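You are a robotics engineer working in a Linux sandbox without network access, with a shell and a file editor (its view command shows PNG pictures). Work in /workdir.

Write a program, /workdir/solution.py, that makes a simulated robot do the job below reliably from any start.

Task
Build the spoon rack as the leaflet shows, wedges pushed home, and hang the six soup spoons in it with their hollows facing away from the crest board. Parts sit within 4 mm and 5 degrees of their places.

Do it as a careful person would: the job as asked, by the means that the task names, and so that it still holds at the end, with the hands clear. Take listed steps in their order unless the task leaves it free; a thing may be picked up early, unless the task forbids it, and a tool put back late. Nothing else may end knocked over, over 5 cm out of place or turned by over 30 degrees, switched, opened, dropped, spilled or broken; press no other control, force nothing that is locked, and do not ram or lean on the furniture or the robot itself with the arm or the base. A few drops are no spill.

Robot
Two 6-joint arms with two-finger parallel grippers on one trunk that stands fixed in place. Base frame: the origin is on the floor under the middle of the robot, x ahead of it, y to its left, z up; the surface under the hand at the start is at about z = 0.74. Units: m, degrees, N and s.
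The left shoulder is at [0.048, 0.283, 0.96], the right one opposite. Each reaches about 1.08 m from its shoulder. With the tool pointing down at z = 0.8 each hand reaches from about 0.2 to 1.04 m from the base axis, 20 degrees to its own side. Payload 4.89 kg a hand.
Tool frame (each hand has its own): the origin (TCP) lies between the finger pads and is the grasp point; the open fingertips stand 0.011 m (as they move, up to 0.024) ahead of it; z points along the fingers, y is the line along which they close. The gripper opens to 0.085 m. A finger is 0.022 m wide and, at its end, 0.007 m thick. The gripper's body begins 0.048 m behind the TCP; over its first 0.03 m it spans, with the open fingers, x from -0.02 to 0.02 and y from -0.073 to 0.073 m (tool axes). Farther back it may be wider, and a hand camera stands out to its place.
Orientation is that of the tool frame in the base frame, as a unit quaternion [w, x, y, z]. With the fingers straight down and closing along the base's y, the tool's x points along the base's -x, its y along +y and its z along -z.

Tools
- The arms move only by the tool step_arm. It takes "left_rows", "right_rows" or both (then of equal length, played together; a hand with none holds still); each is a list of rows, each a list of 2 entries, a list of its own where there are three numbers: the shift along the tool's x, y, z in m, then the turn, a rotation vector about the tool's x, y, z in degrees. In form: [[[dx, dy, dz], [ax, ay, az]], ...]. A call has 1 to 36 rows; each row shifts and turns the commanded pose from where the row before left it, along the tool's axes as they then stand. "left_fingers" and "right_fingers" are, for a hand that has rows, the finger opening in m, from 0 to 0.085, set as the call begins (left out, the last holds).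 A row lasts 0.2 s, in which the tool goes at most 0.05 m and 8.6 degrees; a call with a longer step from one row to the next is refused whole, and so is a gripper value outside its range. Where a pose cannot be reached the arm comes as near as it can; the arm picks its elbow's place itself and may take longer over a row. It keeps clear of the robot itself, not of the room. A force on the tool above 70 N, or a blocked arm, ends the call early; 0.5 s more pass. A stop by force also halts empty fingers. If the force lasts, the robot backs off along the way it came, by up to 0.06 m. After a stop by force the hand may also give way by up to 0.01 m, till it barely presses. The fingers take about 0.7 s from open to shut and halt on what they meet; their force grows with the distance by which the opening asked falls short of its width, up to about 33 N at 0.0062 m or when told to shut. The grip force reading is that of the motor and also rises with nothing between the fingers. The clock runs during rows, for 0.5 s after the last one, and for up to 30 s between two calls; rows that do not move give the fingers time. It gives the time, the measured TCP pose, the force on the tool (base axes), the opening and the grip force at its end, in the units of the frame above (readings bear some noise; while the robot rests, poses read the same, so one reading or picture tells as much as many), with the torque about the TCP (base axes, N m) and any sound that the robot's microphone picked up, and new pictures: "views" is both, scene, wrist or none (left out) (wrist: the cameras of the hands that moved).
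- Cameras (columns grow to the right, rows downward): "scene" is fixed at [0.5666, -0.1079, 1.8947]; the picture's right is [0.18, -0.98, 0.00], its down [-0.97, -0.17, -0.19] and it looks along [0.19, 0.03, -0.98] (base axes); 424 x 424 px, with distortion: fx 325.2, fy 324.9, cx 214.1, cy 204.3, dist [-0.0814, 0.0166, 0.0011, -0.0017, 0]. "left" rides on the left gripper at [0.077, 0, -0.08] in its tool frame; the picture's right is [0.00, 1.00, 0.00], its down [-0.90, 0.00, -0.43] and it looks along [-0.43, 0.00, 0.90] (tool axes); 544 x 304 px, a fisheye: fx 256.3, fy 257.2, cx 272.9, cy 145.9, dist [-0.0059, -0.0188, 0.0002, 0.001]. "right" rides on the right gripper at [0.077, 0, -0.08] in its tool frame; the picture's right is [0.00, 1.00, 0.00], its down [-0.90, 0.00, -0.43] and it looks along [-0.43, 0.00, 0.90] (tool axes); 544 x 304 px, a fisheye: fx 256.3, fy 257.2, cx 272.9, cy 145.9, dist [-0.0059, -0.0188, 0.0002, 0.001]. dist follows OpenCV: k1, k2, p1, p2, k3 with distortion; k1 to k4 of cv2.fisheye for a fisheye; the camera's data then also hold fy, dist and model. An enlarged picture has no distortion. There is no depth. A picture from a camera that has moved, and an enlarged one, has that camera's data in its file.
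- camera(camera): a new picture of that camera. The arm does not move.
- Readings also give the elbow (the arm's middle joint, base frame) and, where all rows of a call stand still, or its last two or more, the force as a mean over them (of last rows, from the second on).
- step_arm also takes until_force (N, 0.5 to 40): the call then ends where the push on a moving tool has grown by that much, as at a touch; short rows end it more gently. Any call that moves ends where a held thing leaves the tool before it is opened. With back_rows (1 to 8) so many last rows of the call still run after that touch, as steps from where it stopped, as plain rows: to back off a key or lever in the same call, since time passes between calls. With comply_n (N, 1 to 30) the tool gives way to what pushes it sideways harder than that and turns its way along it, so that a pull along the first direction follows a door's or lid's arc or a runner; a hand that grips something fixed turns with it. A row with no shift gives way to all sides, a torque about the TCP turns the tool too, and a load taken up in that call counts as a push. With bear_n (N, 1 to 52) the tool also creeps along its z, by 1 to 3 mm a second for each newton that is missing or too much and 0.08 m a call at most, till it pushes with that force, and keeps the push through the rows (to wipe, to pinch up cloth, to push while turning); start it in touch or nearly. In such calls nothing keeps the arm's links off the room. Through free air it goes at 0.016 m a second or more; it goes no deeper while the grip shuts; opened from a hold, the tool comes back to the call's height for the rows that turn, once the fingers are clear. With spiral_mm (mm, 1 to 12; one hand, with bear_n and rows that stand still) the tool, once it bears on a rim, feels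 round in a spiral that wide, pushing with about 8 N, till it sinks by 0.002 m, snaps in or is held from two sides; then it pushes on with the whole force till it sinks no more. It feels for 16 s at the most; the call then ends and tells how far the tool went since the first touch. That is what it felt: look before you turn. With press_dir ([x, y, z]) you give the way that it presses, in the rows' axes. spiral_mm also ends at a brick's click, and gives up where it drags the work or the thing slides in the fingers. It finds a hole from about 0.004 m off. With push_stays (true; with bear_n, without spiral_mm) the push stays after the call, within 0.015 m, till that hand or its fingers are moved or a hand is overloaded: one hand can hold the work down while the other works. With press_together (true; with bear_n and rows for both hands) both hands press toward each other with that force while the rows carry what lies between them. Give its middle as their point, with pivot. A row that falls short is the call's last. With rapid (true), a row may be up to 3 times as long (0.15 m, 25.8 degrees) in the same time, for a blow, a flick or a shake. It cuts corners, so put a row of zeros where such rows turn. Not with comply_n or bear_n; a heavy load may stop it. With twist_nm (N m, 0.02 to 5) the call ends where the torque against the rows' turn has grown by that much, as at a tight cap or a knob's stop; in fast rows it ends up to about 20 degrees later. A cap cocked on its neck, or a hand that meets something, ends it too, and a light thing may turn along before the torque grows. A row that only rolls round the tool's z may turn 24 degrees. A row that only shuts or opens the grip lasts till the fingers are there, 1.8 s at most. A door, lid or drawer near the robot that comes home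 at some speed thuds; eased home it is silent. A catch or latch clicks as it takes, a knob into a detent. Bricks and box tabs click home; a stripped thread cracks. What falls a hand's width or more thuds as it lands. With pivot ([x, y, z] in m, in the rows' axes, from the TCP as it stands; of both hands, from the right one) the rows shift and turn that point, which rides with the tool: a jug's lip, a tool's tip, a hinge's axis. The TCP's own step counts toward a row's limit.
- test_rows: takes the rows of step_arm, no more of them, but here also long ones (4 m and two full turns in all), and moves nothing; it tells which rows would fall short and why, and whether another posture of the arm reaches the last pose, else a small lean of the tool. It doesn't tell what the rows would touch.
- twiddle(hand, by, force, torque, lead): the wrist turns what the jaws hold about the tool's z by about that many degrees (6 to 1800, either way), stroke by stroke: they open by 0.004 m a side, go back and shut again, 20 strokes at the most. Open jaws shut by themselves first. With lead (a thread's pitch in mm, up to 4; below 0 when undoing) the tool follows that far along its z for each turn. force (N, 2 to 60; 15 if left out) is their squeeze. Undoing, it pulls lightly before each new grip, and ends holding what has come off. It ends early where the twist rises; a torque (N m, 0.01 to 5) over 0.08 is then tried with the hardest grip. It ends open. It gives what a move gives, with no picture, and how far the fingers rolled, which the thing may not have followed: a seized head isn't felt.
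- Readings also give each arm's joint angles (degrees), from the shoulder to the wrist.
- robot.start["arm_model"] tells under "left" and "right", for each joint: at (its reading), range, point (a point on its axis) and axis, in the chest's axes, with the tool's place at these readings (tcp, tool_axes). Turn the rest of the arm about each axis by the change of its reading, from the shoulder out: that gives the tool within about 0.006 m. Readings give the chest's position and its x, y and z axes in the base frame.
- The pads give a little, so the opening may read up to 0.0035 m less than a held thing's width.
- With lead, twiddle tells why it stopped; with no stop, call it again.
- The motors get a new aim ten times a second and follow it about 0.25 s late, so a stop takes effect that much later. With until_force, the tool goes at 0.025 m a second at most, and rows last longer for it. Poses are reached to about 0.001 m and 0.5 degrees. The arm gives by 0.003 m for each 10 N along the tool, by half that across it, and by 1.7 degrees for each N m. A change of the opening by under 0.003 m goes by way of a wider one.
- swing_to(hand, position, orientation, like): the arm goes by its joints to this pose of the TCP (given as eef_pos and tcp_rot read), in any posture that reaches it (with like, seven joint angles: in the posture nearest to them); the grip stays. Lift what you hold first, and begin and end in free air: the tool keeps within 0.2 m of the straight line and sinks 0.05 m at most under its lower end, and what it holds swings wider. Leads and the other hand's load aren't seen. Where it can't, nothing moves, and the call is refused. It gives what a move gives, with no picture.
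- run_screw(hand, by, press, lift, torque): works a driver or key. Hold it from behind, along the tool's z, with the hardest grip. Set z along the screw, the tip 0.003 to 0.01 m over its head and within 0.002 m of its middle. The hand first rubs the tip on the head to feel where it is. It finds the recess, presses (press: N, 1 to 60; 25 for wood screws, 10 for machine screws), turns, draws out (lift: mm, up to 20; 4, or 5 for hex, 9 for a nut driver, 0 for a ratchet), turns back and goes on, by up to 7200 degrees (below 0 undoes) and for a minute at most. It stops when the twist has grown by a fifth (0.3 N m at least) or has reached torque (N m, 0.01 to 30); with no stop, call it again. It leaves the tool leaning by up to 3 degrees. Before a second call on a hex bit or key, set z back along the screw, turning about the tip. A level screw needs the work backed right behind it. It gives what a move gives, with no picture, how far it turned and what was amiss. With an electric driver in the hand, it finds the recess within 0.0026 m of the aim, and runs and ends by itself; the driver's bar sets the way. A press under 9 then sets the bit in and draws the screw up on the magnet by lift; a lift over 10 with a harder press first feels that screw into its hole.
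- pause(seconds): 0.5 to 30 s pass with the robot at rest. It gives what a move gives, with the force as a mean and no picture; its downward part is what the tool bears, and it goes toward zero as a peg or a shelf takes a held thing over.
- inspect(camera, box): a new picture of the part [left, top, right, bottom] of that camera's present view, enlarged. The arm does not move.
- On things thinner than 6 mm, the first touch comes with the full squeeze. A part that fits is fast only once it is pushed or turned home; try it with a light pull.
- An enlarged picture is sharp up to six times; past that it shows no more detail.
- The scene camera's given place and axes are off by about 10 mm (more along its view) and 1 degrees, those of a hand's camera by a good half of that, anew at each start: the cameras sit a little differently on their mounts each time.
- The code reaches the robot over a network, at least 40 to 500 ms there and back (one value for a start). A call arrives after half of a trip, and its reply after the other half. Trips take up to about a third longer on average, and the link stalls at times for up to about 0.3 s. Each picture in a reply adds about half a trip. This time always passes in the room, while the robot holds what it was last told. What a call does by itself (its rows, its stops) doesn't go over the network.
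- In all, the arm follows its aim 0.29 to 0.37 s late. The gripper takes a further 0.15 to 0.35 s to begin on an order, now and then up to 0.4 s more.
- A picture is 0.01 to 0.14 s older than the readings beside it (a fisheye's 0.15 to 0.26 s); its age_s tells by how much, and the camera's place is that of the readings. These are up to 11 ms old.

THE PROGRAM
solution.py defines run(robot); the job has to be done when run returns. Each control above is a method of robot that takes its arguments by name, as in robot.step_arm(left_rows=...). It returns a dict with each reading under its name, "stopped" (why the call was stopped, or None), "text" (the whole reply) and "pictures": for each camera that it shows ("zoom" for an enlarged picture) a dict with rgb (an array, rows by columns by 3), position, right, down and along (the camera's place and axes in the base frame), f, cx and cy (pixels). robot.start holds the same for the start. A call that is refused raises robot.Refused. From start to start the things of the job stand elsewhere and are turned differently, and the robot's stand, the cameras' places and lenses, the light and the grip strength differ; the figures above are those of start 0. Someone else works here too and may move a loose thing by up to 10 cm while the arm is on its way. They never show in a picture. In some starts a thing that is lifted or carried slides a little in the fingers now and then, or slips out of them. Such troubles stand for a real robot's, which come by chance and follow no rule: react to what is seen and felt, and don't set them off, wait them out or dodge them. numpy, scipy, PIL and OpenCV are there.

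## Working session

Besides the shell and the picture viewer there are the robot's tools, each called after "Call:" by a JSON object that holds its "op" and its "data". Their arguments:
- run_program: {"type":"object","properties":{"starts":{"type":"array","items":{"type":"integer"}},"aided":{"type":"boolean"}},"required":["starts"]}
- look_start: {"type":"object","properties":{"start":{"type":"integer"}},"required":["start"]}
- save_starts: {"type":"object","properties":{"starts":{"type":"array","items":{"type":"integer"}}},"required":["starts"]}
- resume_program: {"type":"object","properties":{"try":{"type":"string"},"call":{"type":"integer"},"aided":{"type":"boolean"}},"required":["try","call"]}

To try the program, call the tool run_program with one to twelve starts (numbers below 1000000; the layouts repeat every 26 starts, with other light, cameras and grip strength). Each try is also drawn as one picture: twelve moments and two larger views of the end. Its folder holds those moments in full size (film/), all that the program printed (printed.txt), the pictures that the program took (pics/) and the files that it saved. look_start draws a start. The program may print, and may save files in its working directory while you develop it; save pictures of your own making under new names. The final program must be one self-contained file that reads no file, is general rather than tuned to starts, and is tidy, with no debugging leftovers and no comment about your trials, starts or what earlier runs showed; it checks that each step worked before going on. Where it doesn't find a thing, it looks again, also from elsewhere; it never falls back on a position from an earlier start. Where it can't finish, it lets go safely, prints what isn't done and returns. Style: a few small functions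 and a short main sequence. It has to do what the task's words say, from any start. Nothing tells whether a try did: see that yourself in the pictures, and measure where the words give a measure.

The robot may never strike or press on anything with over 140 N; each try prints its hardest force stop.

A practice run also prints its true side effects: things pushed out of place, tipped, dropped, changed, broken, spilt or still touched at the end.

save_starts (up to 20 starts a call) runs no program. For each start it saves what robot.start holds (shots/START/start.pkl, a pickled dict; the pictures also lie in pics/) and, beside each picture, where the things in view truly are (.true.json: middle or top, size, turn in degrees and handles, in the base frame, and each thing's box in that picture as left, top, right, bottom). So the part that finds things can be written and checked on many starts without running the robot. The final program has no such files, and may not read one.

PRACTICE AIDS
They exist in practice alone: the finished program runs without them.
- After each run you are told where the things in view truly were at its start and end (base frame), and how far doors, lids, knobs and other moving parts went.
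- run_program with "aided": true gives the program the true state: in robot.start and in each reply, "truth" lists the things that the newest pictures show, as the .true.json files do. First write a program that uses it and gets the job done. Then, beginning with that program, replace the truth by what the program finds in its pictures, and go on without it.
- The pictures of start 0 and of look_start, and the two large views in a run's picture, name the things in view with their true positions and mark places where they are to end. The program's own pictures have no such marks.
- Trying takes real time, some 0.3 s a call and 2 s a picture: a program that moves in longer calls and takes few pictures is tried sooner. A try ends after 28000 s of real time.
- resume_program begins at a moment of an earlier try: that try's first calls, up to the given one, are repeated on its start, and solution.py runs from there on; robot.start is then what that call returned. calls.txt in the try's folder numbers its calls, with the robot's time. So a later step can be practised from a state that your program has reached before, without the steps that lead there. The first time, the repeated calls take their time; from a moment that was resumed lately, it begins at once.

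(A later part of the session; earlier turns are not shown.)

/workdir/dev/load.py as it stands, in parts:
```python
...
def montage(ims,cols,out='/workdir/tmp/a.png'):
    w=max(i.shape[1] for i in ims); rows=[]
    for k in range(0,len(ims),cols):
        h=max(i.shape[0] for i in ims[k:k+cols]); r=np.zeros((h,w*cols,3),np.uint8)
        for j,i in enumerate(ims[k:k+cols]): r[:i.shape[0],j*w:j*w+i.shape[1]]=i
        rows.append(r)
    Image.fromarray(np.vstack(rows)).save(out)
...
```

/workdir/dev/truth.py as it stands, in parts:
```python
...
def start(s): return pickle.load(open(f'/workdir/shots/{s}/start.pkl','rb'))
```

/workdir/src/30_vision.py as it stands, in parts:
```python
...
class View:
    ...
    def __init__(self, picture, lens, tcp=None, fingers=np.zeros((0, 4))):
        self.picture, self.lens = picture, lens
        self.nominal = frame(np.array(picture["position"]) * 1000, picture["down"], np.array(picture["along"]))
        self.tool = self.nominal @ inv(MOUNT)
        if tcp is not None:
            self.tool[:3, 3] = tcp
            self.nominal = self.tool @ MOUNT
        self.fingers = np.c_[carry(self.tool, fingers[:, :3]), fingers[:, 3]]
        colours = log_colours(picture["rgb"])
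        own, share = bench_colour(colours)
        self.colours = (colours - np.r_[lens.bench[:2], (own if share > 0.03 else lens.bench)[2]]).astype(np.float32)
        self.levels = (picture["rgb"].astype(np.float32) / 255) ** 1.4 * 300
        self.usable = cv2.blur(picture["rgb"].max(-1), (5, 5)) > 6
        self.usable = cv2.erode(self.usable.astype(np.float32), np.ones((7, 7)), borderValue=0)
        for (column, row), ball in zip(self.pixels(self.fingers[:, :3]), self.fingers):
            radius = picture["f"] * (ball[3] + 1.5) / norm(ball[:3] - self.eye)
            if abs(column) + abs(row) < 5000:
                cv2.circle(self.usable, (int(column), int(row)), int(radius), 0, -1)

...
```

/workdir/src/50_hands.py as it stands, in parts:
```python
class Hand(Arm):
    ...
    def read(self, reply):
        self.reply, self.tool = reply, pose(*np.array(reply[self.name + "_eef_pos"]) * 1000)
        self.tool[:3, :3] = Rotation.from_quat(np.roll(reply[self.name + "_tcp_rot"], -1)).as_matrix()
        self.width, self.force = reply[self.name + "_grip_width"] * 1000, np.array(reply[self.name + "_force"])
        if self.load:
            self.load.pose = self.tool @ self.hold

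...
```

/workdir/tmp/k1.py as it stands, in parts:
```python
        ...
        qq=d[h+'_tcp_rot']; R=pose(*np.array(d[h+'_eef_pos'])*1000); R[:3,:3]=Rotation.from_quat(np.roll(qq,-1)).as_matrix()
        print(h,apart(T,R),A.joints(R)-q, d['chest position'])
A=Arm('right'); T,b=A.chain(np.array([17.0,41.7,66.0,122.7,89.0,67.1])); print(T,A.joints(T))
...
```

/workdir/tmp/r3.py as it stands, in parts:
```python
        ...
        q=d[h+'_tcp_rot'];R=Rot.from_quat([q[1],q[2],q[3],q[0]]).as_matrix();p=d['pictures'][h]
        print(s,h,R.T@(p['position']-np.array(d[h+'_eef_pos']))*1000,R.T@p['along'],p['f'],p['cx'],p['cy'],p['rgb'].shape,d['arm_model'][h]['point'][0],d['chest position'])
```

```bash
cd /workdir && cat src/50_hands.py src/60_plans.py
```

```text
class Hand(Arm):
    """An arm with its gripper and camera. aim is the pose last commanded, tool the one last read."""

    def __init__(self, robot, room, name):
        super().__init__(name)
        self.robot, self.room, self.load, self.hold = robot, room, None, np.eye(4)
        self.lens = Lens(robot.start["pictures"][name])
        self.read(robot.start)
        self.aim, self.opening = self.tool, 85

    def read(self, reply):
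        self.reply, self.tool = reply, pose(*np.array(reply[self.name + "_eef_pos"]) * 1000)
        self.tool[:3, :3] = Rotation.from_quat(np.roll(reply[self.name + "_tcp_rot"], -1)).as_matrix()
        self.width, self.force = reply[self.name + "_grip_width"] * 1000, np.array(reply[self.name + "_force"])
        if self.load:
            self.load.pose = self.tool @ self.hold

    def balls(self, joints, opening, load=None):
        """Balls that fill the arm, the gripper and a load (given as balls in the tool's frame)."""
        tools, links = self.chain(joints)
        own = gripper_balls(opening)
        return np.concatenate([links, placed(tools, own if load is None else np.r_[own, load])], -2)

    def clearance(self, joints, opening, load=None, skip=()):
        """The least gap to the room for each posture; negative, too, where the arm cannot take the posture."""
        gaps = np.minimum(self.slack(joints), 0) * 10 - 1
        able = gaps == -1
        gaps[able] = self.room.clearance(self.balls(joints[able], opening, load), self, [self.load, *skip])
        return gaps

    def follow(self, poses, opening=None, **options):
        """Commands these poses one after the other; tells whether the arm stopped on the way."""
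        if opening is not None:
            self.opening = float(np.clip(opening, 0, 85))
            options[self.name + "_fingers"] = self.opening / 1000
        for first in range(0, len(poses), 36):
            path = np.array([self.aim, *poses[first:first + 36]])
            steps = [numbers(step) for step in inv(path[:-1]) @ path[1:]]
            rows = [[(step[:3] / 1000).tolist(), step[3:].tolist()] for step in steps]
            self.read(self.robot.step_arm(**{self.name + "_rows": rows}, **options))
            self.aim = path[-1]
            if self.reply["stopped"]:
                passed = [path[0]] + [p for a, b in zip(path, path[1:]) for p in between(a, b, 0.5, 0.5)]
                self.aim = min(passed, key=lambda p: np.dot(apart(p, self.tool), (1, 3)))
                return True
        return False

    def shift(self, vector, step=15, **options):
        """A straight move from the commanded pose; tells whether it was stopped."""
        return self.follow(between(self.aim, shifted(self.aim, vector), step), **options)

    def settle(self, goal, within=0.8):
        """Moves straight to a near goal, and corrects the aim till the tool reads as being there."""
        for share in (1, 0.7, 0.6, 0.6, 0.6, 0.6):
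            error = numbers(inv(self.tool) @ goal)
            if norm(error[:3]) < within and norm(error[3:]) < within / 2:
                return
            if self.follow(between(self.aim, self.aim @ pose(*error * share), 10, 4)):
                raise Trouble(f"the {self.name} hand met something: {self.reply['stopped']}")

    def grip(self, opening):
        self.follow([self.aim], opening)

    def route(self, goal, opening):
        """Tool poses along a free way to the goal."""
        start, end = self.joints(self.aim), self.joints(goal)
        load = placed(self.hold, self.load.shape.balls) if self.load else None
        ends = self.clearance(np.array([start, end]), opening, load)
        leave, arrive = ([q] + [q - a * RAISE for a in (5, 12, 22)] + list(self.joints(np.array(
            [tool @ pose(z=-50), shifted(tool, 50 * Z)]))) for q, tool in ((start, self.aim), (end, goal)))
        ways = [[start, a, b, end] for a in leave for b in arrive]
        ways += [[start, a, a - 14 * RAISE, b - 14 * RAISE, b, end] for a in leave[3:] for b in arrive[3:]]
        ways.sort(key=lambda way: norm(np.diff(way, axis=0), axis=1).sum())
        random = np.random.default_rng(0)
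        for a, b in random.integers(len(leave), size=(200, 2)):
            via = (start + end) / 2 - 18 * RAISE + random.normal(size=6) * (12, 12, 20, 30, 25, 40)
            ways.append([start, leave[a], via, arrive[b], end])
        for way in ways:
            joints = np.concatenate([np.linspace(a, b, int(max(abs(b - a) / (1, 1, 1, 2, 2, 4))) + 2)
                                     for a, b in zip(way, way[1:])])
            tools = self.chain(joints)[0]
            moves = inv(tools[:-1]) @ tools[1:]
            lengths = norm(moves[:, :3, 3], axis=1)
            turns = np.degrees(Rotation.from_matrix(moves[:, :3, :3]).magnitude())
            gone = np.r_[0, np.cumsum(lengths + 2 * turns)]
            need = np.minimum(*(gap - 2 + 0.2 * np.maximum(far - 40, 0) for gap, far in zip(ends, (gone, gone[-1] - gone))))
            gaps = self.clearance(joints, opening, load)
            if (gaps >= np.minimum(need, 24)).all():
                pace = np.min(np.clip(0.7 * gaps, 7, 70) + 0.3 * abs(gone - gone[:, None]), 1)
                time = np.r_[0, np.cumsum(np.max([lengths / 46, turns / 8, np.diff(gone) / pace[1:]], 0) + 1e-6)]
                times = np.linspace(0, time[-1], int(time[-1]) + 2)[1:]
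                return list(self.chain(np.stack([np.interp(times, time, q) for q in joints.T], 1))[0])
        raise Trouble(f"no free way for the {self.name} arm")

    def go(self, goal, opening=None):
        """Moves to the goal through free air."""
        poses = self.route(goal, self.width if opening is None else opening)
        poses = [p for a, b in zip([self.aim] + poses, poses) for p in between(a, b, 49, 8.4)]
        if self.follow(poses, opening):
            raise Trouble(f"the {self.name} arm was stopped: {self.reply['stopped']}")
        self.aim = self.aim @ pose(*numbers(inv(self.aim) @ self.tool) / 2)

    def look(self, box=None):
        """A picture from the hand's camera at rest, enlarged if a box is given."""
        if box is None:
            self.follow([self.aim], views="wrist")
            picture = self.reply["pictures"][self.name]
        else:
            self.read(self.robot.pause(seconds=0.5))
            picture = self.robot.inspect(camera=self.name, box=box)["pictures"]["zoom"]
        return self.view(picture)

    def view(self, picture):
        view = View(picture, self.lens, self.tool[:3, 3], gripper_balls(self.width)[:-4])
        self.tool = view.tool
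        if self.load:
            self.load.pose = self.tool @ self.hold
        return view


class Room:
    """What the arms must keep clear of."""

    def __init__(self):
        self.things, self.hands, self.layers = [], [], []
        self.wall = np.array([0, 1, 0, 3000.0])

    def clearance(self, balls, hand=None, skip=()):
        """For each set of balls the least gap to the bench, the wall, the things and the other arm."""
        points, radii = balls[..., :3].reshape(-1, 3), balls[..., 3].ravel()
        gaps = np.minimum(points[:, 2] - BENCH, points @ self.wall[:3] + self.wall[3])
        for field, height in self.layers:
            near = points[:, 2] - radii < BENCH + height + 60
            gaps[near] = np.minimum(gaps[near], extruded(field(points[near]), points[near, 2] - BENCH - height))
        low = np.flatnonzero(points[:, 2] - radii < BENCH + 330)
        for thing in self.things:
            if thing not in skip:
                near = low[spatial.distance.cdist(points[low], [thing.centre])[:, 0] - radii[low] < thing.shape.radius + 60]
                gaps[near] = np.minimum(gaps[near], thing.distance(points[near]))
        for other in self.hands:
            if hand and other is not hand:
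                idle = other.balls(other.joints(other.aim), 85)
                idle = idle[idle[:, 3] > 20]
                gaps = np.minimum(gaps, (spatial.distance.cdist(points, idle[:, :3]) - idle[:, 3]).min(1) - 15)
        return (gaps - radii).reshape(balls.shape[:-1]).min(-1)
# ---------------------------------------------------------------- choosing how to hold and where to look from

class Grips:
    """Ways to hold a part: tool poses in its frame, with the width between the fingers and a cost for each.

    The fingers close along the part's axis "across" and come from above, leaning by each of the tilts. A spot is a
    point with its cost; with lying, the point lies under the part, and the fingertips' lowest corner stays above it.
    """

    def __init__(self, width, spare, across, spots, tilts, lying=True, cost=0):
        self.width, self.opening, poses, costs = width, width + spare, [], []
        along = np.cross(across, Z)
        for (point, extra), lean, sign in itertools.product(spots, np.radians(tilts), (1, -1)):
            z = along * np.sin(lean) - Z * np.cos(lean)
            tip = along * 13 * np.sin(lean) * abs(np.sin(lean)) + Z * (1.5 + 11 * abs(np.sin(lean))) if lying else 13 * z
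            poses.append(frame(point + tip - z * fingertip(width), sign * across, z))
            costs.append(cost + extra + lean ** 2)
        self.poses, self.costs = np.array(poses), np.array(costs)


def spoon_grips(radius, neck):
    return [Grips(10, 18, Y, [((neck, 0, -6), 0)], range(0, 31, 10)),
            Grips(2 * radius, 16, Y, [((0, 0, -6), 0)], range(20, 61, 10))]


TILTS = range(-50, 51, 10)
GRIPS = {SIDE: [Grips(10, 24, X, [((0, 14.5, 132), 0), ((0, -2, 124), 0.1), ((0, -34, 76), 0.6)], TILTS, lying=False)],
         SHELF: [Grips(44, 14, Y, [((x, 0, -6), (x / 60) ** 2) for x in (-70, -45, -22, 0, 22, 45, 70)], TILTS)],
         CREST: [Grips(8, 24, Y, [((x, 0, 70), (x / 60) ** 2) for x in range(-60, 61, 20)], TILTS, lying=False)],
         WEDGE: [Grips(13, 16, Y, [((-18, 0, -6), 0)], range(0, 51, 10))],
         LONG_SPOON: spoon_grips(23, 50), SHORT_SPOON: spoon_grips(20.5, 42)}


class Seat:
    """A place in the rack: the part's pose there, the direction it comes from, and how deep it goes in."""

    def __init__(self, name, shape, where, out, depth):
        self.name, self.shape, self.pose, self.out, self.depth, self.thing = name, shape, where, out, depth, None


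def hanging(x, y, z):
    return frame((x, y - 1.5, z), X, -Y)


SEATS = ([Seat("a side", SIDE, pose(x), Z, 20) for x in (SPAN, -SPAN)]
         + [Seat("the lower shelf", SHELF, pose(0, LOW_Y, 94), Z, 35),
            Seat("the upper shelf", SHELF, pose(0, HIGH_Y, 144), Z, 35)]
         + [Seat("a wedge", WEDGE, pose(end * SPAN, y, z, rz=90 + 90 * end), end * X, 29)
            for y, z in ((LOW_Y, 106), (HIGH_Y, 156)) for end in (1, -1)]
         + [Seat("the crest board", CREST, pose(0, CREST_Y, 150), Z, 40)]
         + [Seat("a long spoon", LONG_SPOON, hanging(x, HIGH_Y, 178), Z, 119) for x in (0, 55, -55)]
         + [Seat("a short spoon", SHORT_SPOON, hanging(x, LOW_Y, 124), Z, 79) for x in (0, 55, -55)])


def vantage(hand, target, distance, taken=(), wanted=45):
    """A free tool pose whose camera faces the target and differs by about wanted degrees from those taken."""
    ways = [Z] + [heading(a) * np.cos(up) + Z * np.sin(up) for up in np.radians((72, 56, 40)) for a in range(0, 360, 30)]
    cameras = np.array([frame(target + way * distance, heading(roll + 7), -way)
                        for way in ways for roll in range(0, 360, 30)])
    tools = cameras @ inv(MOUNT)
    joints = hand.joints(tools)
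    costs = norm((joints - hand.joints(hand.aim)) * (2, 1, 0.5, 0.7, 1, 0.5), axis=1) / 8 + 25 * (1 + cameras[:, 2, 2])
    for view in taken:
        sideways = np.degrees(np.arccos(np.clip(cameras[:, :3, 2] @ unit(target - view.eye), -1, 1)))
        turned = np.degrees(Rotation.from_matrix(view.tool[:3, :3].T @ tools[:, :3, :3]).magnitude())
        costs += np.maximum(wanted - np.minimum(sideways, 45) - np.maximum(turned - 45, 0) * (wanted > 45), 0)
    load = placed(hand.hold, hand.load.shape.balls) if hand.load else None
    costs[hand.clearance(joints, hand.width, load) < 18] = np.inf
    for thing in hand.room.things:
        if thing is not hand.load and thing.distance(target) > 15:
            for first in range(0, len(tools), 12):
                costs[first:first + 12] += 60 * thing.hides(target[None], cameras[first, :3, 3])[0]
    return tools[np.argmin(costs)] if np.isfinite(costs.min()) else None
```

```bash
cd /workdir && cat dev/exp.py dev/debug.py dev/load.py dev/truth.py dev/build.sh
```

```text
def setup(robot, s):
    room = Room()
    hands = room.hands = [Hand(robot, room, n) for n in ("left", "right")]
    room.things = true_things(robot.start["truth"])
    return room, hands

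def park(hand):
    goal = hand.chain(np.array([0, -12, 105, 95, 90, 0.]))[0]
    if apart(goal, hand.aim)[0] > 5: hand.go(goal)

def use(hand):
    for o in hand.room.hands:
        if o is not hand: park(o)

def choose(room, thing, seat, rack, only=None, lift=0):
    best = []
    for hand in room.hands:
        for gi, grips in enumerate(GRIPS[thing.shape]):
            for turn in thing.shape.turns:
                at = thing.pose @ grips.poses
                goal = shifted(rack.pose @ seat.pose @ turn, rack.pose[:3, :3] @ seat.out * lift) @ grips.poses
                out = rack.pose[:3, :3] @ seat.out
                up = 30 if thing.shape in (SIDE, CREST) else 25
                a = np.stack([at, at @ pose(z=-40), shifted(at, Z * up)], 1)
                b = np.stack([goal, shifted(goal, out * (seat.depth + 12 - lift)), goal @ pose(z=-30)], 1)
                ja, jb = hand.joints(a), hand.joints(b)
                ca = hand.clearance(ja, grips.opening, skip=[thing]).min(1)
                cb = hand.clearance(jb, grips.width + 6, skip=[thing]).min(1)
                sl = np.minimum(hand.slack(ja).min(1), hand.slack(jb).min(1))
                cost = grips.costs + np.maximum(15 - sl, 0) / 10 + np.maximum(4 - np.minimum(ca + 1, cb), 0) + 100 * (np.minimum(ca, cb) < 0)
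                for i in range(len(cost)):
                    if only is None or only(hand, gi, grips.poses[i]): best.append((cost[i], hand, grips, i, turn, ca[i], cb[i], sl[i]))
    best.sort(key=lambda b: b[0])
    for b in best[:3]: say("   option", "%.2f" % b[0], b[1].name, b[2].width, numbers(b[2].poses[b[3]])[:3], b[2].poses[b[3]][:3, 2], b[2].poses[b[3]][:3, 0], np.array(b[5:]))
    return best[0]

def fit(things, views, spread, room, tag, pivot=None):
    f = Fit(things, views, spread, room.things, pivot)
    say("  fit", tag, [v.index for v in views], "support %.2f seen %.0f" % (f.support, f.seen), f.state)
    return f

def locate(hand, thing, n=2):
    views = []
    for _ in range(n):
        hand.go(vantage(hand, thing.centre, 150 + thing.shape.radius, views)); views.append(hand.look())
    fit([thing], views, (4, 4, 3, 8 if thing.shape.rounded else 2, 4 if thing.shape.rounded else 2, 3), hand.room, "locate " + thing.shape.name)
    return views


def pick(hand, thing, grips, i):
    views = locate(hand, thing)
    G = grips.poses[i]
    hand.go(thing.pose @ G @ pose(z=-40), grips.opening)
    views.append(hand.look())
    fit([thing], views, (1.5, 1.5, 1.5, 1.5, 1.5, 1.5), hand.room, "pregrasp")
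    goal = thing.pose @ G
    hand.settle(goal @ pose(z=-16), 1.2)
    hand.follow(between(hand.aim, hand.aim @ pose(z=13), 6), until_force=8)
    hand.settle(goal, 1.0)
    hand.grip(0)
    hand.look()
    hand.load, hand.hold = thing, inv(G @ numbers_keep(inv(goal) @ hand.tool))
    hand.shift(Z * 32, 8)
    inhand(hand)

def inhand(hand, use=False):
    view = hand.look(); thing = hand.load
    fit([thing], [view], (1.5, 0.4, 1.5, 1, 2, 1), hand.room, "in hand", hand.tool)
    if use: hand.hold = inv(hand.tool) @ thing.pose
    thing.pose = hand.tool @ hand.hold
    return view

def numbers_keep(step):
    n = numbers(step); return pose(n[0], 0, n[2], 0, n[4], 0)

def built(room): return [t for t in room.things if t.seated]

def present(hand, seat, rack, turn, use=False, up=0):
    room, thing = hand.room, hand.load
    def goal(gap): return shifted(rack.pose @ seat.pose @ turn, rack.pose[:3, :3] @ seat.out * (seat.depth + gap) + Z * up) @ inv(hand.hold)
    hand.go(shifted(goal(12), Z * up * 2))
    view = inhand(hand, use)
    fit(built(room), [view], (1, 1, 0.01, 0.01, 0.01, 0.4), room, "rack")
    hand.settle(goal(3))
    hand.look()
    return rack.pose[:3, :3] @ seat.out

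def rel(thing, seat, rack, turn): return numbers(inv(rack.pose) @ thing.pose @ inv(seat.pose @ turn) @ pose(*seat.pose[:3, 3])) - np.r_[seat.pose[:3, 3], 0, 0, 0]

def release(hand, opening):
    hand.grip(opening); hand.load = None
    hand.follow(between(hand.aim, hand.aim @ pose(z=-35), 10))

def report(hand, thing, rack):
    for t in true_things(hand.reply.get("truth") or []):
        if t.shape is thing.shape and norm(t.centre - thing.centre) < 40:
            say("  TRUE", t.shape.name, "centre in rack", carry(inv(rack.pose), t.centre), "yaw", yaw(t.pose) - yaw(rack.pose), "tilt", t.tilt, "| believed", carry(inv(rack.pose), thing.centre))
        if t.shape is FOOT: say("  TRUE foot", t.centre, yaw(t.pose), "| believed", rack.centre, yaw(rack.pose))

def spiral(hand, out, width=5, force=15):
    hand.follow([hand.aim], bear_n=force, spiral_mm=width, press_dir=(hand.aim[:3, :3].T @ -out).tolist())
    say("   text:", hand.reply["text"][-400:].replace("\n", " | "))
    hand.aim = hand.tool
import pickle, time as _time
np.set_printoptions(precision=2, suppress=True, linewidth=190)
LOG = open("log.txt", "w")
VIEWS = []
def say(*a): print(*a, file=LOG, flush=True)
_follow = Hand.follow
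def _logged(self, poses, opening=None, **options):
    before = self.tool
    result = _follow(self, poses, opening, **options)
    if options.get("views") is None:
        say(" ", self.name[0], "t%.0f" % self.reply["time_s"], "n%d" % len(poses), "" if opening is None else "open %.1f" % opening, options or "", "at", self.tool[:3, 3],
            "err", self.tool[:3, 3] - self.aim[:3, 3], "%.2f" % apart(self.tool, self.aim)[1], "F", self.force, "w%.1f" % self.width,
            "g%.0f" % self.reply[self.name + "_grip_force"], (self.reply["stopped"] or "")[:110], self.reply.get("sound") or "")
    return result
Hand.follow = _logged
_view = Hand.view
def _viewed(self, picture):
    view = _view(self, picture)
    view.truth = self.reply.get("truth"); view.index = len(VIEWS); view.hand = self.name; view.width = self.width
    view.poses = [(t.shape.name, t.pose.copy()) for t in self.room.things]
    VIEWS.append(view)
    return view
Hand.view = _viewed
def dump(room=None):
    pickle.dump(dict(views=[dict(picture=v.picture, tcp=v.tool[:3, 3], hand=v.hand, width=v.width, bench=v.lens.bench, error=v.lens.error, truth=v.truth, poses=v.poses) for v in VIEWS]), open("log.pkl", "wb"))
SH = {"rack foot": FOOT, "rack side": SIDE, "rack shelf": SHELF, "wedge": WEDGE, "crest board": CREST, "short cherry soup spoon": SHORT_SPOON, "long ash soup spoon": LONG_SPOON}
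def true_things(T):
    out = []
    for t in T:
        if t["name"] not in SH: continue
        s = SH[t["name"]]; c = np.array(t["centre"]) * 1000
        a = t["yaw"] + (180 if s in (WEDGE, LONG_SPOON, SHORT_SPOON) else 0)
        th = Thing(s, pose(*c, rz=a) @ pose(*-s.centre)); th.tilt = t["tilt"]; out.append(th)
    return out
import base64, io
RESUME = None
class Counting:
    def __init__(self, robot): self.robot, self.count, self.start, self.Refused = robot, 0, robot.start, robot.Refused
    def __getattr__(self, name):
        def call(**kw):
            self.count += 1
            return getattr(self.robot, name)(**kw)
        return call
_SHAPES = {k: v for k, v in list(globals().items()) if isinstance(v, (Shape, Seat))}
def _named():
    out = {k: v for k, v in globals().items() if isinstance(v, Shape)}
    for sh, gs in GRIPS.items():
        for i, g in enumerate(gs): out["G%s%d" % (sh.name, i)] = g
    return out
class _P(pickle.Pickler):
    def persistent_id(self, o):
        if isinstance(o, Counting): return "robot"
        if isinstance(o, type) and o.__name__ in globals() and globals()[o.__name__] is o and o.__module__ not in ("builtins",) and not o.__module__.startswith(("numpy", "scipy")): return "class:" + o.__name__
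        if isinstance(o, (Shape, Grips)):
            for k, v in _named().items():
                if v is o: return k
def checkpoint(robot, state, tag):
    with open("state_%d.pkl" % robot.count, "wb") as f: _P(f).dump((robot.count, state))
    say("CHECKPOINT", robot.count, tag)
def restore(robot):
    class U(pickle.Unpickler):
        def persistent_load(self, k): return robot if k == "robot" else globals()[k[6:]] if k.startswith("class:") else _named()[k]
    robot.count, state = U(open(RESUME, "rb")).load()
    return state
import glob,sys
sys.path.insert(0,'/workdir/dev')
for _f in sorted(glob.glob('/workdir/src/*.py')): exec(compile(open(_f).read(),_f,'exec'))
from truth import *
from PIL import Image
import time
np.set_printoptions(precision=2,suppress=True,linewidth=170)
SH={'rack foot':FOOT,'rack side':SIDE,'rack shelf':SHELF,'wedge':WEDGE,'crest board':CREST,'short cherry soup spoon':SHORT_SPOON,'long ash soup spoon':LONG_SPOON}
def true_things(T):
    out=[]
    for t in T:
        s=SH[t['name']]; c=np.array(t['centre'])*1000
        a=t['yaw']+(180 if s in(WEDGE,LONG_SPOON,SHORT_SPOON) else 0)
        th=Thing(s,pose(*c,rz=a)@pose(*-s.centre)); th.tilt=t['tilt']; out.append(th)
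    return out
def draw(view,things,others=(),scale=1,colour=(255,0,255)):
    im=cv2.resize(view.picture['rgb'],None,fx=scale,fy=scale,interpolation=cv2.INTER_CUBIC)
    for t in things:
        e=Edges(view,[t],[o for o in list(things)+list(others) if o is not t],2)
        for p in e.pixels: cv2.circle(im,tuple(np.rint(((p+.5)*scale-.5)*16).astype(int)),10,colour,-1,cv2.LINE_AA,4)
    return im
def montage(ims,cols,out='/workdir/tmp/a.png'):
    w=max(i.shape[1] for i in ims); rows=[]
    for k in range(0,len(ims),cols):
        h=max(i.shape[0] for i in ims[k:k+cols]); r=np.zeros((h,w*cols,3),np.uint8)
        for j,i in enumerate(ims[k:k+cols]): r[:i.shape[0],j*w:j*w+i.shape[1]]=i
        rows.append(r)
    Image.fromarray(np.vstack(rows)).save(out)
import pickle
NAMES={s.name:s for s in (FOOT,SIDE,SHELF,WEDGE,CREST,LONG_SPOON,SHORT_SPOON,STAND)}
class _L: pass
def logged(run):
    d=glob.glob(f'/workdir/runs/{run}*/log.pkl')[0]; out=[]
    for v in pickle.load(open(d,'rb'))['views']:
        l=_L(); l.bench=v['bench']; l.error=v['error']
        w=View(v['picture'],l,v['tcp'],gripper_balls(v['width'])[:-4]) if v['hand']!='scene' else View(v['picture'],l)
        w.things=[Thing(NAMES[n],p) for n,p in v['poses'] if n in NAMES]; w.truth=v['truth']; w.hand=v['hand']; out.append(w)
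    return out
import json,pickle
def truth(s):
    T={}
    for c in ['scene','left','right']:
        for t in json.load(open(f'/workdir/shots/{s}/pics/000_{c}.true.json'))['things']: T[(t['name'],tuple(t['centre']))]=t
    return [T[k] for k in sorted(T)]
def start(s): return pickle.load(open(f'/workdir/shots/{s}/start.pkl','rb'))
#!/bin/bash
# usage: dev/build.sh [extra files...]
cd /workdir; python - "$@" <<'P'
import glob,sys
parts=[open(f).read().strip('\n') for f in sorted(glob.glob('src/*.py'))+sys.argv[1:]]
open('solution.py','w').write('\n\n\n'.join(parts)+'\n')
P
python -m py_compile solution.py && wc -l solution.py; rm -rf __pycache__
```

View /workdir/tmp/m0.png

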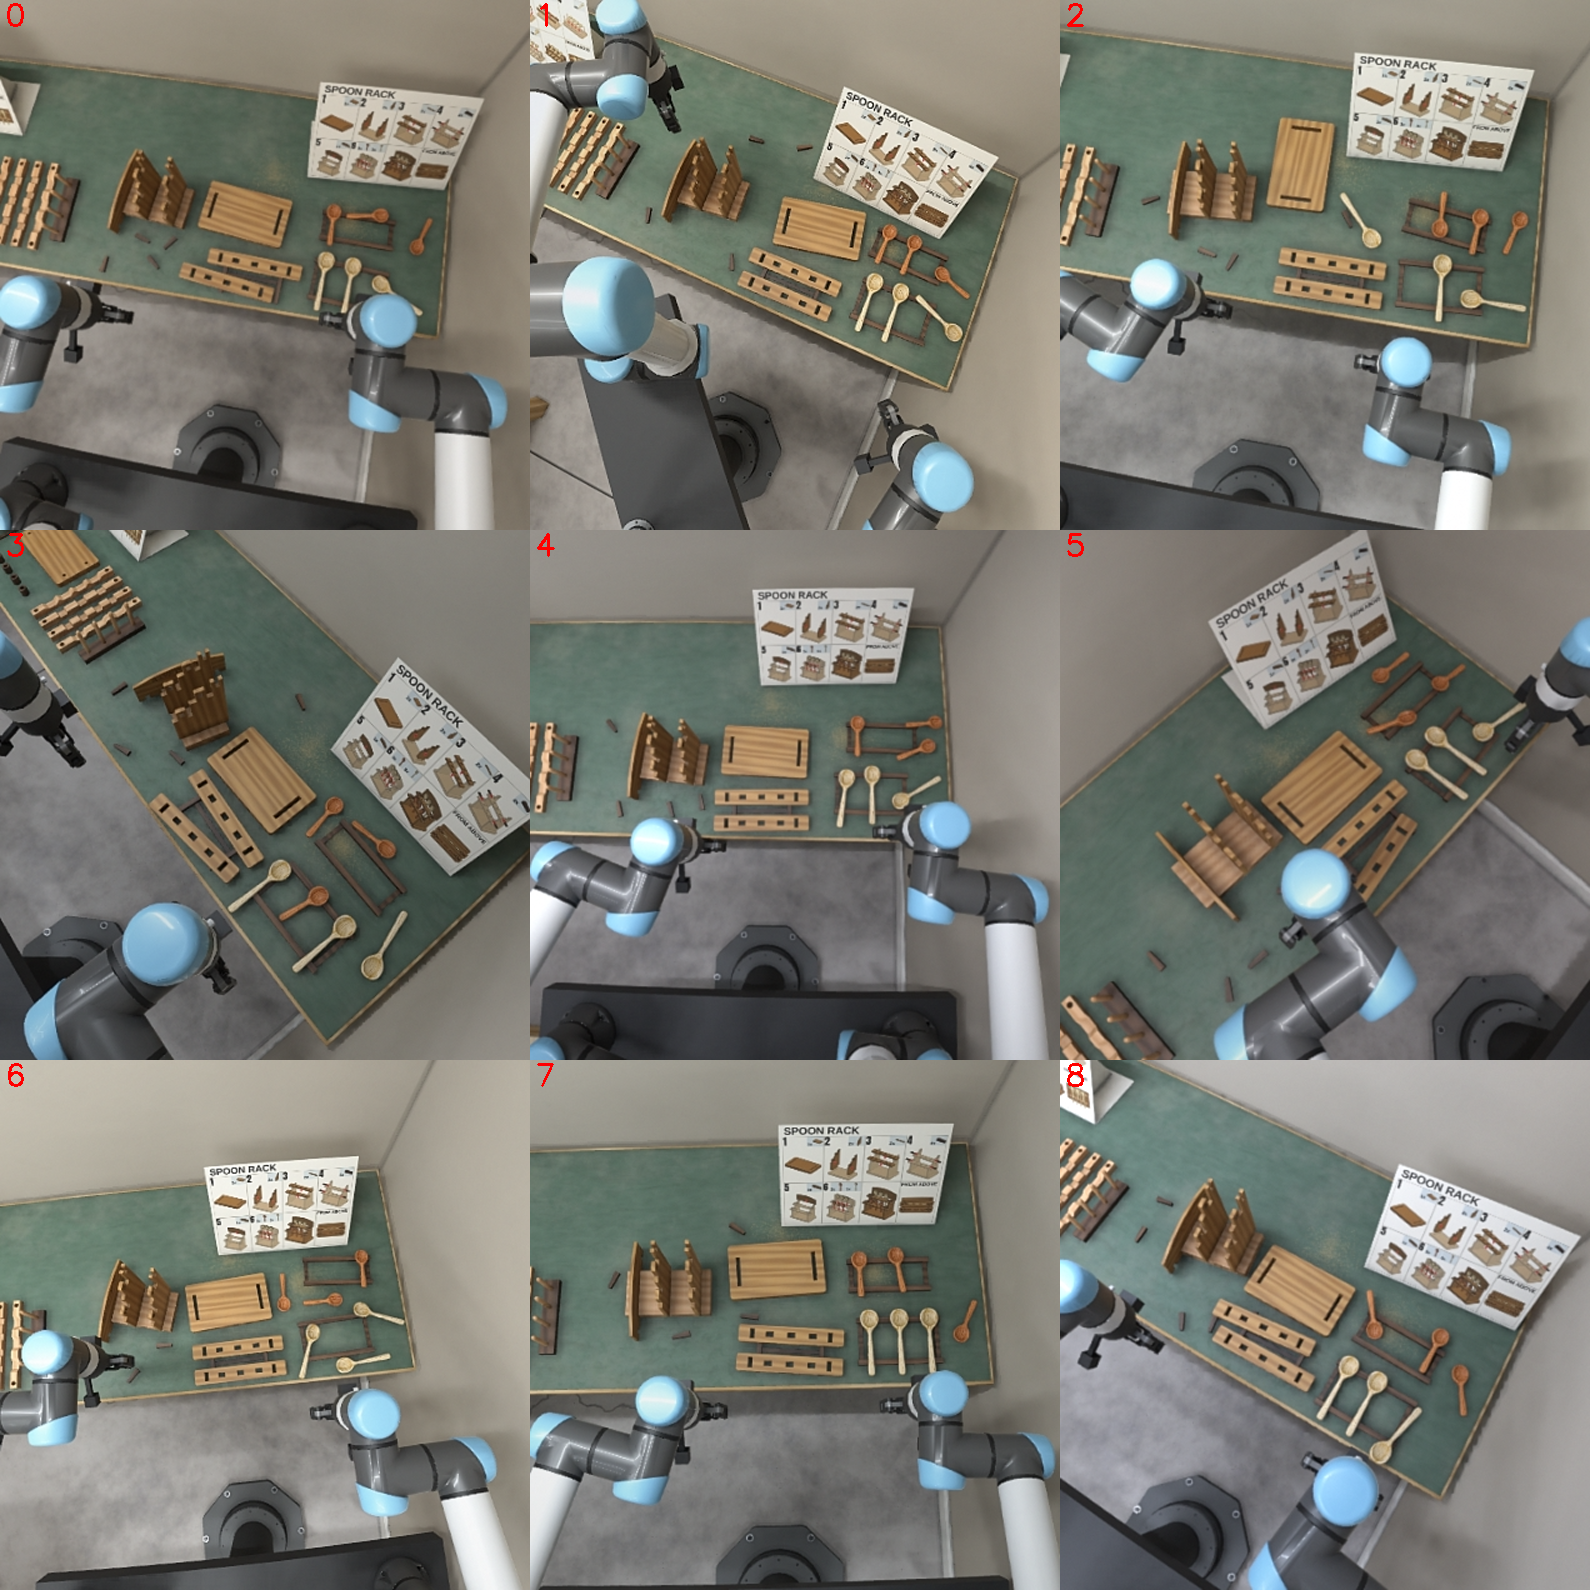

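```bash
cd /workdir && cat dev/e3.py dev/e4.py tmp/t2.py tmp/v.py; nproc; free -g; ls runs; python -V
```

```text
def run(robot):
    robot = Counting(robot)
    room, (L, R) = setup(robot, 4)
    room.wall = np.array([0, 1, 0, 660.])
    try:
        rack = [t for t in room.things if t.shape is FOOT][0]; rack.seated = True
        sides = sorted([t for t in room.things if t.shape is SIDE], key=lambda t: t.centre[1])
        room.things.append(Thing(STAND, sides[1].pose.copy()))
        L.lens.error = np.array([2.46, 3.18, -3.81, 0.52, -0.56, -0.26, -0.43]); R.lens.error = np.array([-3.67, -0.53, -2.17, 0.48, 0.44, -0.09, -0.11])
        rack.pose = pose(837.55, -22.16, 762, rz=-92.05)
        def best(seat, only=None, lift=0):
            options = [(choose(room, w, seat, rack, only, lift), w) for w in room.things if w.shape is seat.shape and not w.seated]
            (cost, hand, grips, i, turn, *_), thing = min(options, key=lambda o: o[0][0])
            say("==", seat.name, cost, hand.name, grips.width, grips.poses[i][:3, 2], grips.poses[i][:3, 0], thing.centre)
            return cost, hand, grips, i, turn, thing
        def survey(hand, thing, seat, turn, n=2):
            views = []
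            for _ in range(n):
                hand.go(vantage(hand, thing.centre, 170, views)); views.append(hand.look())
            fit([t for t in built(room) if t is not thing], views, (2, 2, .01, .01, .01, 1), room, "rack")
            fit([thing], views, (4, 1, 1, 1, 1, 2) if thing.shape is WEDGE else (3, 2, 2, 8, 3, 3), room, "it"); say("  now", rel(thing, seat, rack, turn)); report(hand, thing, rack)
        def board(seat):
            cost, hand, grips, i, turn, thing = best(seat)
            use(hand); pick(hand, thing, grips, i)
            out = present(hand, seat, rack, turn, use=seat.shape is SHELF)
            hand.shift(-out * (seat.depth + 3 + 8), 4, until_force=10)
            say("  in", rel(thing, seat, rack, turn))
            if rel(thing, seat, rack, turn)[2] > 4:
                spiral(hand, out); say("  in", rel(thing, seat, rack, turn))
                hand.shift(-out * (rel(thing, seat, rack, turn)[2] + 8), 4, until_force=10); say("  in", rel(thing, seat, rack, turn))
            release(hand, grips.opening); thing.seated = True
            view = hand.look()
            fit([thing], [view], (1.5, 1.5, 1.5, 1, 1, 1), room, "after"); say("  after", rel(thing, seat, rack, turn)); report(hand, thing, rack)
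            thing.pose = rack.pose @ seat.pose
        for seat in SEATS[:4]: board(seat)
        for seat in (SEATS[5], SEATS[7]):
            cost, hand, grips, i, turn, thing = best(seat)
            use(hand); pick(hand, thing, grips, i)
            out = present(hand, seat, rack, turn, up=4)
            hand.shift(-Z * 8, 2, until_force=2)
            say("  down", rel(thing, seat, rack, turn)); hand.look()
            for k in range(6):
                stopped = hand.shift(-out * (14 if k == 0 else 5), 3, until_force=3)
                say("  in", rel(thing, seat, rack, turn))
                if stopped: break
            hand.look(); report(hand, thing, rack)
            held = hand.tool
            release(hand, grips.opening); thing.seated = True
            survey(hand, thing, seat, turn)
            # push on the head with shut fingers
            G = grips.poses[i]
            at = thing.pose @ pose(-24 - 13 + 18 - 6) @ G
            hand.go(at @ pose(z=-30), 0); hand.settle(at)
            for k in range(5):
                hand.shift(-out * 5, 2); say("  pushed; finger moved", -(hand.tool[:3, 3] - at[:3, 3]) @ out)
            hand.shift(out * 6); hand.follow(between(hand.aim, hand.aim @ pose(z=-35), 10), 40)
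            for t in true_things(hand.look().truth):
                if t.shape is FOOT:
                    m = t.pose @ inv(rack.pose)
                    for b in built(room): b.pose = m @ b.pose
            survey(hand, thing, seat, turn)
        board(SEATS[8])
        for seat, gi in zip((SEATS[9], SEATS[10], SEATS[11], SEATS[12], SEATS[13]), (0, 0, 1, 0, 1)):
            cost, hand, grips, i, turn, thing = best(seat, lambda h, g, p: g == gi, 35)
            if cost > 50: cost, hand, grips, i, turn, thing = best(seat, None, 35)
            if cost > 50: continue
            use(hand); pick(hand, thing, grips, i)
            out = present(hand, seat, rack, turn, use=True)
            lift = 0 if grips.width > 20 and seat.pose[0, 3] == 0 else 35
            hand.shift(-out * (seat.depth + 3 - lift), 5, until_force=3)
            say("  in", rel(thing, seat, rack, turn)); hand.look(); report(hand, thing, rack)
            release(hand, grips.width + 8); thing.seated = True; thing.pose = rack.pose @ seat.pose
            survey(hand, thing, seat, turn)
    finally:
        dump()
def run(robot):
    robot = Counting(robot)
    room, (L, R) = setup(robot, 4)
    room.wall = np.array([0, 1, 0, 620.])
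    try:
        use(R)
        for shape, xs in ((LONG_SPOON, (135, 110, 90, 75, 62, 50, 40, 0)), (SHORT_SPOON, (90, 70, 55, 42, 32, 0))):
            flat = [t for t in room.things if t.shape is shape and t.tilt == 0 and t.centre[1] > -420]
            if not flat: continue
            th = min(flat, key=lambda t: t.centre[0] - t.centre[1])
            for x in xs:
                g = Grips(10, 25, Y, [((x, 0, -6), 0)], [0]) if x else Grips(44, 20, Y, [((x, 0, -6), 0)], [0])
                i = np.argmin(abs(R.joints(th.pose @ g.poses)[:, 5])); goal = th.pose @ g.poses[i]
                if R.slack(R.joints(goal @ pose(z=-25))) < 0: continue
                R.go(goal @ pose(z=-25), g.opening); R.settle(goal, 1.2); R.grip(0); say("WIDTH", shape.name, x, R.width); R.grip(g.opening); R.shift(25 * Z)
        use(L)
        th = min([t for t in room.things if t.shape is SHELF], key=lambda t: t.centre[0])
        for x, tl in ((0, 0), (22, 20), (22, 20), (0, 0), (22, 30), (22, 20), (45, 0), (0, 0)):
            s = 1 if th.pose[1, 0] < 0 else -1
            g = Grips(44, 14, Y, [((-x * s, 0, -6), 0)], [tl * s])
            i = np.argmin(abs(L.joints(th.pose @ g.poses)[:, 5] - 80)); goal = th.pose @ g.poses[i]
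            L.go(goal @ pose(z=-25), g.opening); L.settle(goal, 1.2); L.grip(0); L.shift(32 * Z, 8); L.shift(60 * Z, 20); L.shift(-60 * Z, 20)
            v = L.look(); t2 = min([t for t in true_things(v.truth) if t.shape is SHELF], key=lambda t: norm(t.centre - th.centre - 32 * Z))
            say("LIFT", x, tl, L.width, t2.centre - th.centre, t2.tilt)
            L.shift(-34 * Z, 5, until_force=4); L.grip(g.opening); L.follow(between(L.aim, L.aim @ pose(z=-30), 10))
            v = L.look(); t2 = min([t for t in true_things(v.truth) if t.shape is SHELF], key=lambda t: norm(t.centre - th.centre)); th.pose = t2.pose
    finally:
        dump()
import os; os.chdir('/workdir/tmp')
exec(open('/workdir/solution.py').read())
import sys; sys.path.insert(0,'/workdir/dev')
from truth import *
import time
class Rb: pass
rb=Rb(); rb.start=start(4); rb.start['truth']=truth(4)
room,(L,R)=setup(rb,4)
rack=[t for t in room.things if t.shape is FOOT][0]
t=time.time(); v=vantage(R,rack.centre,250); print(numbers(v),time.time()-t); t=time.time(); p=R.route(v,85); print(len(p),time.time()-t)
sides = sorted([t for t in room.things if t.shape is SIDE], key=lambda t: t.centre[1]); shelves = [t for t in room.things if t.shape is SHELF]
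for h in (L,R): h.aim=h.chain(np.array([0, -12, 105, 95, 90, 0.]))[0]; print(numbers(h.aim))
for seat, thing in zip(SEATS[:4], sides + shelves):
    t=time.time(); b=choose(room,thing,seat,rack); thing.pose=rack.pose@seat.pose; print(time.time()-t)
print(open('log.txt').read())
# v.py run cols scale idx...   (overlay of believed poses at the time of the picture)
exec(open('/workdir/dev/load.py').read())
V=logged(sys.argv[1]); ims=[]
for i in sys.argv[4:]:
    raw=i.endswith('r'); v=V[int(i.rstrip('r'))]
    im=draw(v,[] if raw else v.things,scale=float(sys.argv[3])); cv2.putText(im,i,(5,20),0,.7,(255,0,0),2); ims.append(im)
montage(ims,int(sys.argv[2]))
2
               total        used        free      shared  buff/cache   available
Mem:               3           0           3           0           0           3
Swap:              0           0           0
002_start1
004_start21
005_start4
006_start3
006_start4
007_start4
008_start4
009_start4
010_start4
011_start4
012_start4
013_start0
013_start4
013_start7
Python 3.13.15
```

```bash
cd /workdir && python - <<'P'
exec(open('/workdir/dev/load.py').read())
ims=[]
for s in (13,15,16,22,25,18,19,11):
    im=start(s)['pictures']['scene']['rgb'].copy(); cv2.putText(im,str(s),(5,20),0,.7,(255,0,0),2); ims.append(im)
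montage(ims,4)
m=start(0)['arm_model']['right']
print([ (j.get('range')) for j in (m['joints'] if isinstance(m,dict) and 'joints' in m else m)] if True else m)
for s in range(26):
    st=start(s); print(s, np.array(st['pictures']['scene']['position']), st['left_eef_pos'], st['right_eef_pos'], st['left_tcp_rot'], st['chest position'])
P
```

```text
Traceback (most recent call last):
  File "<stdin>", line 7, in <module>
AttributeError: 'str' object has no attribute 'get'
```

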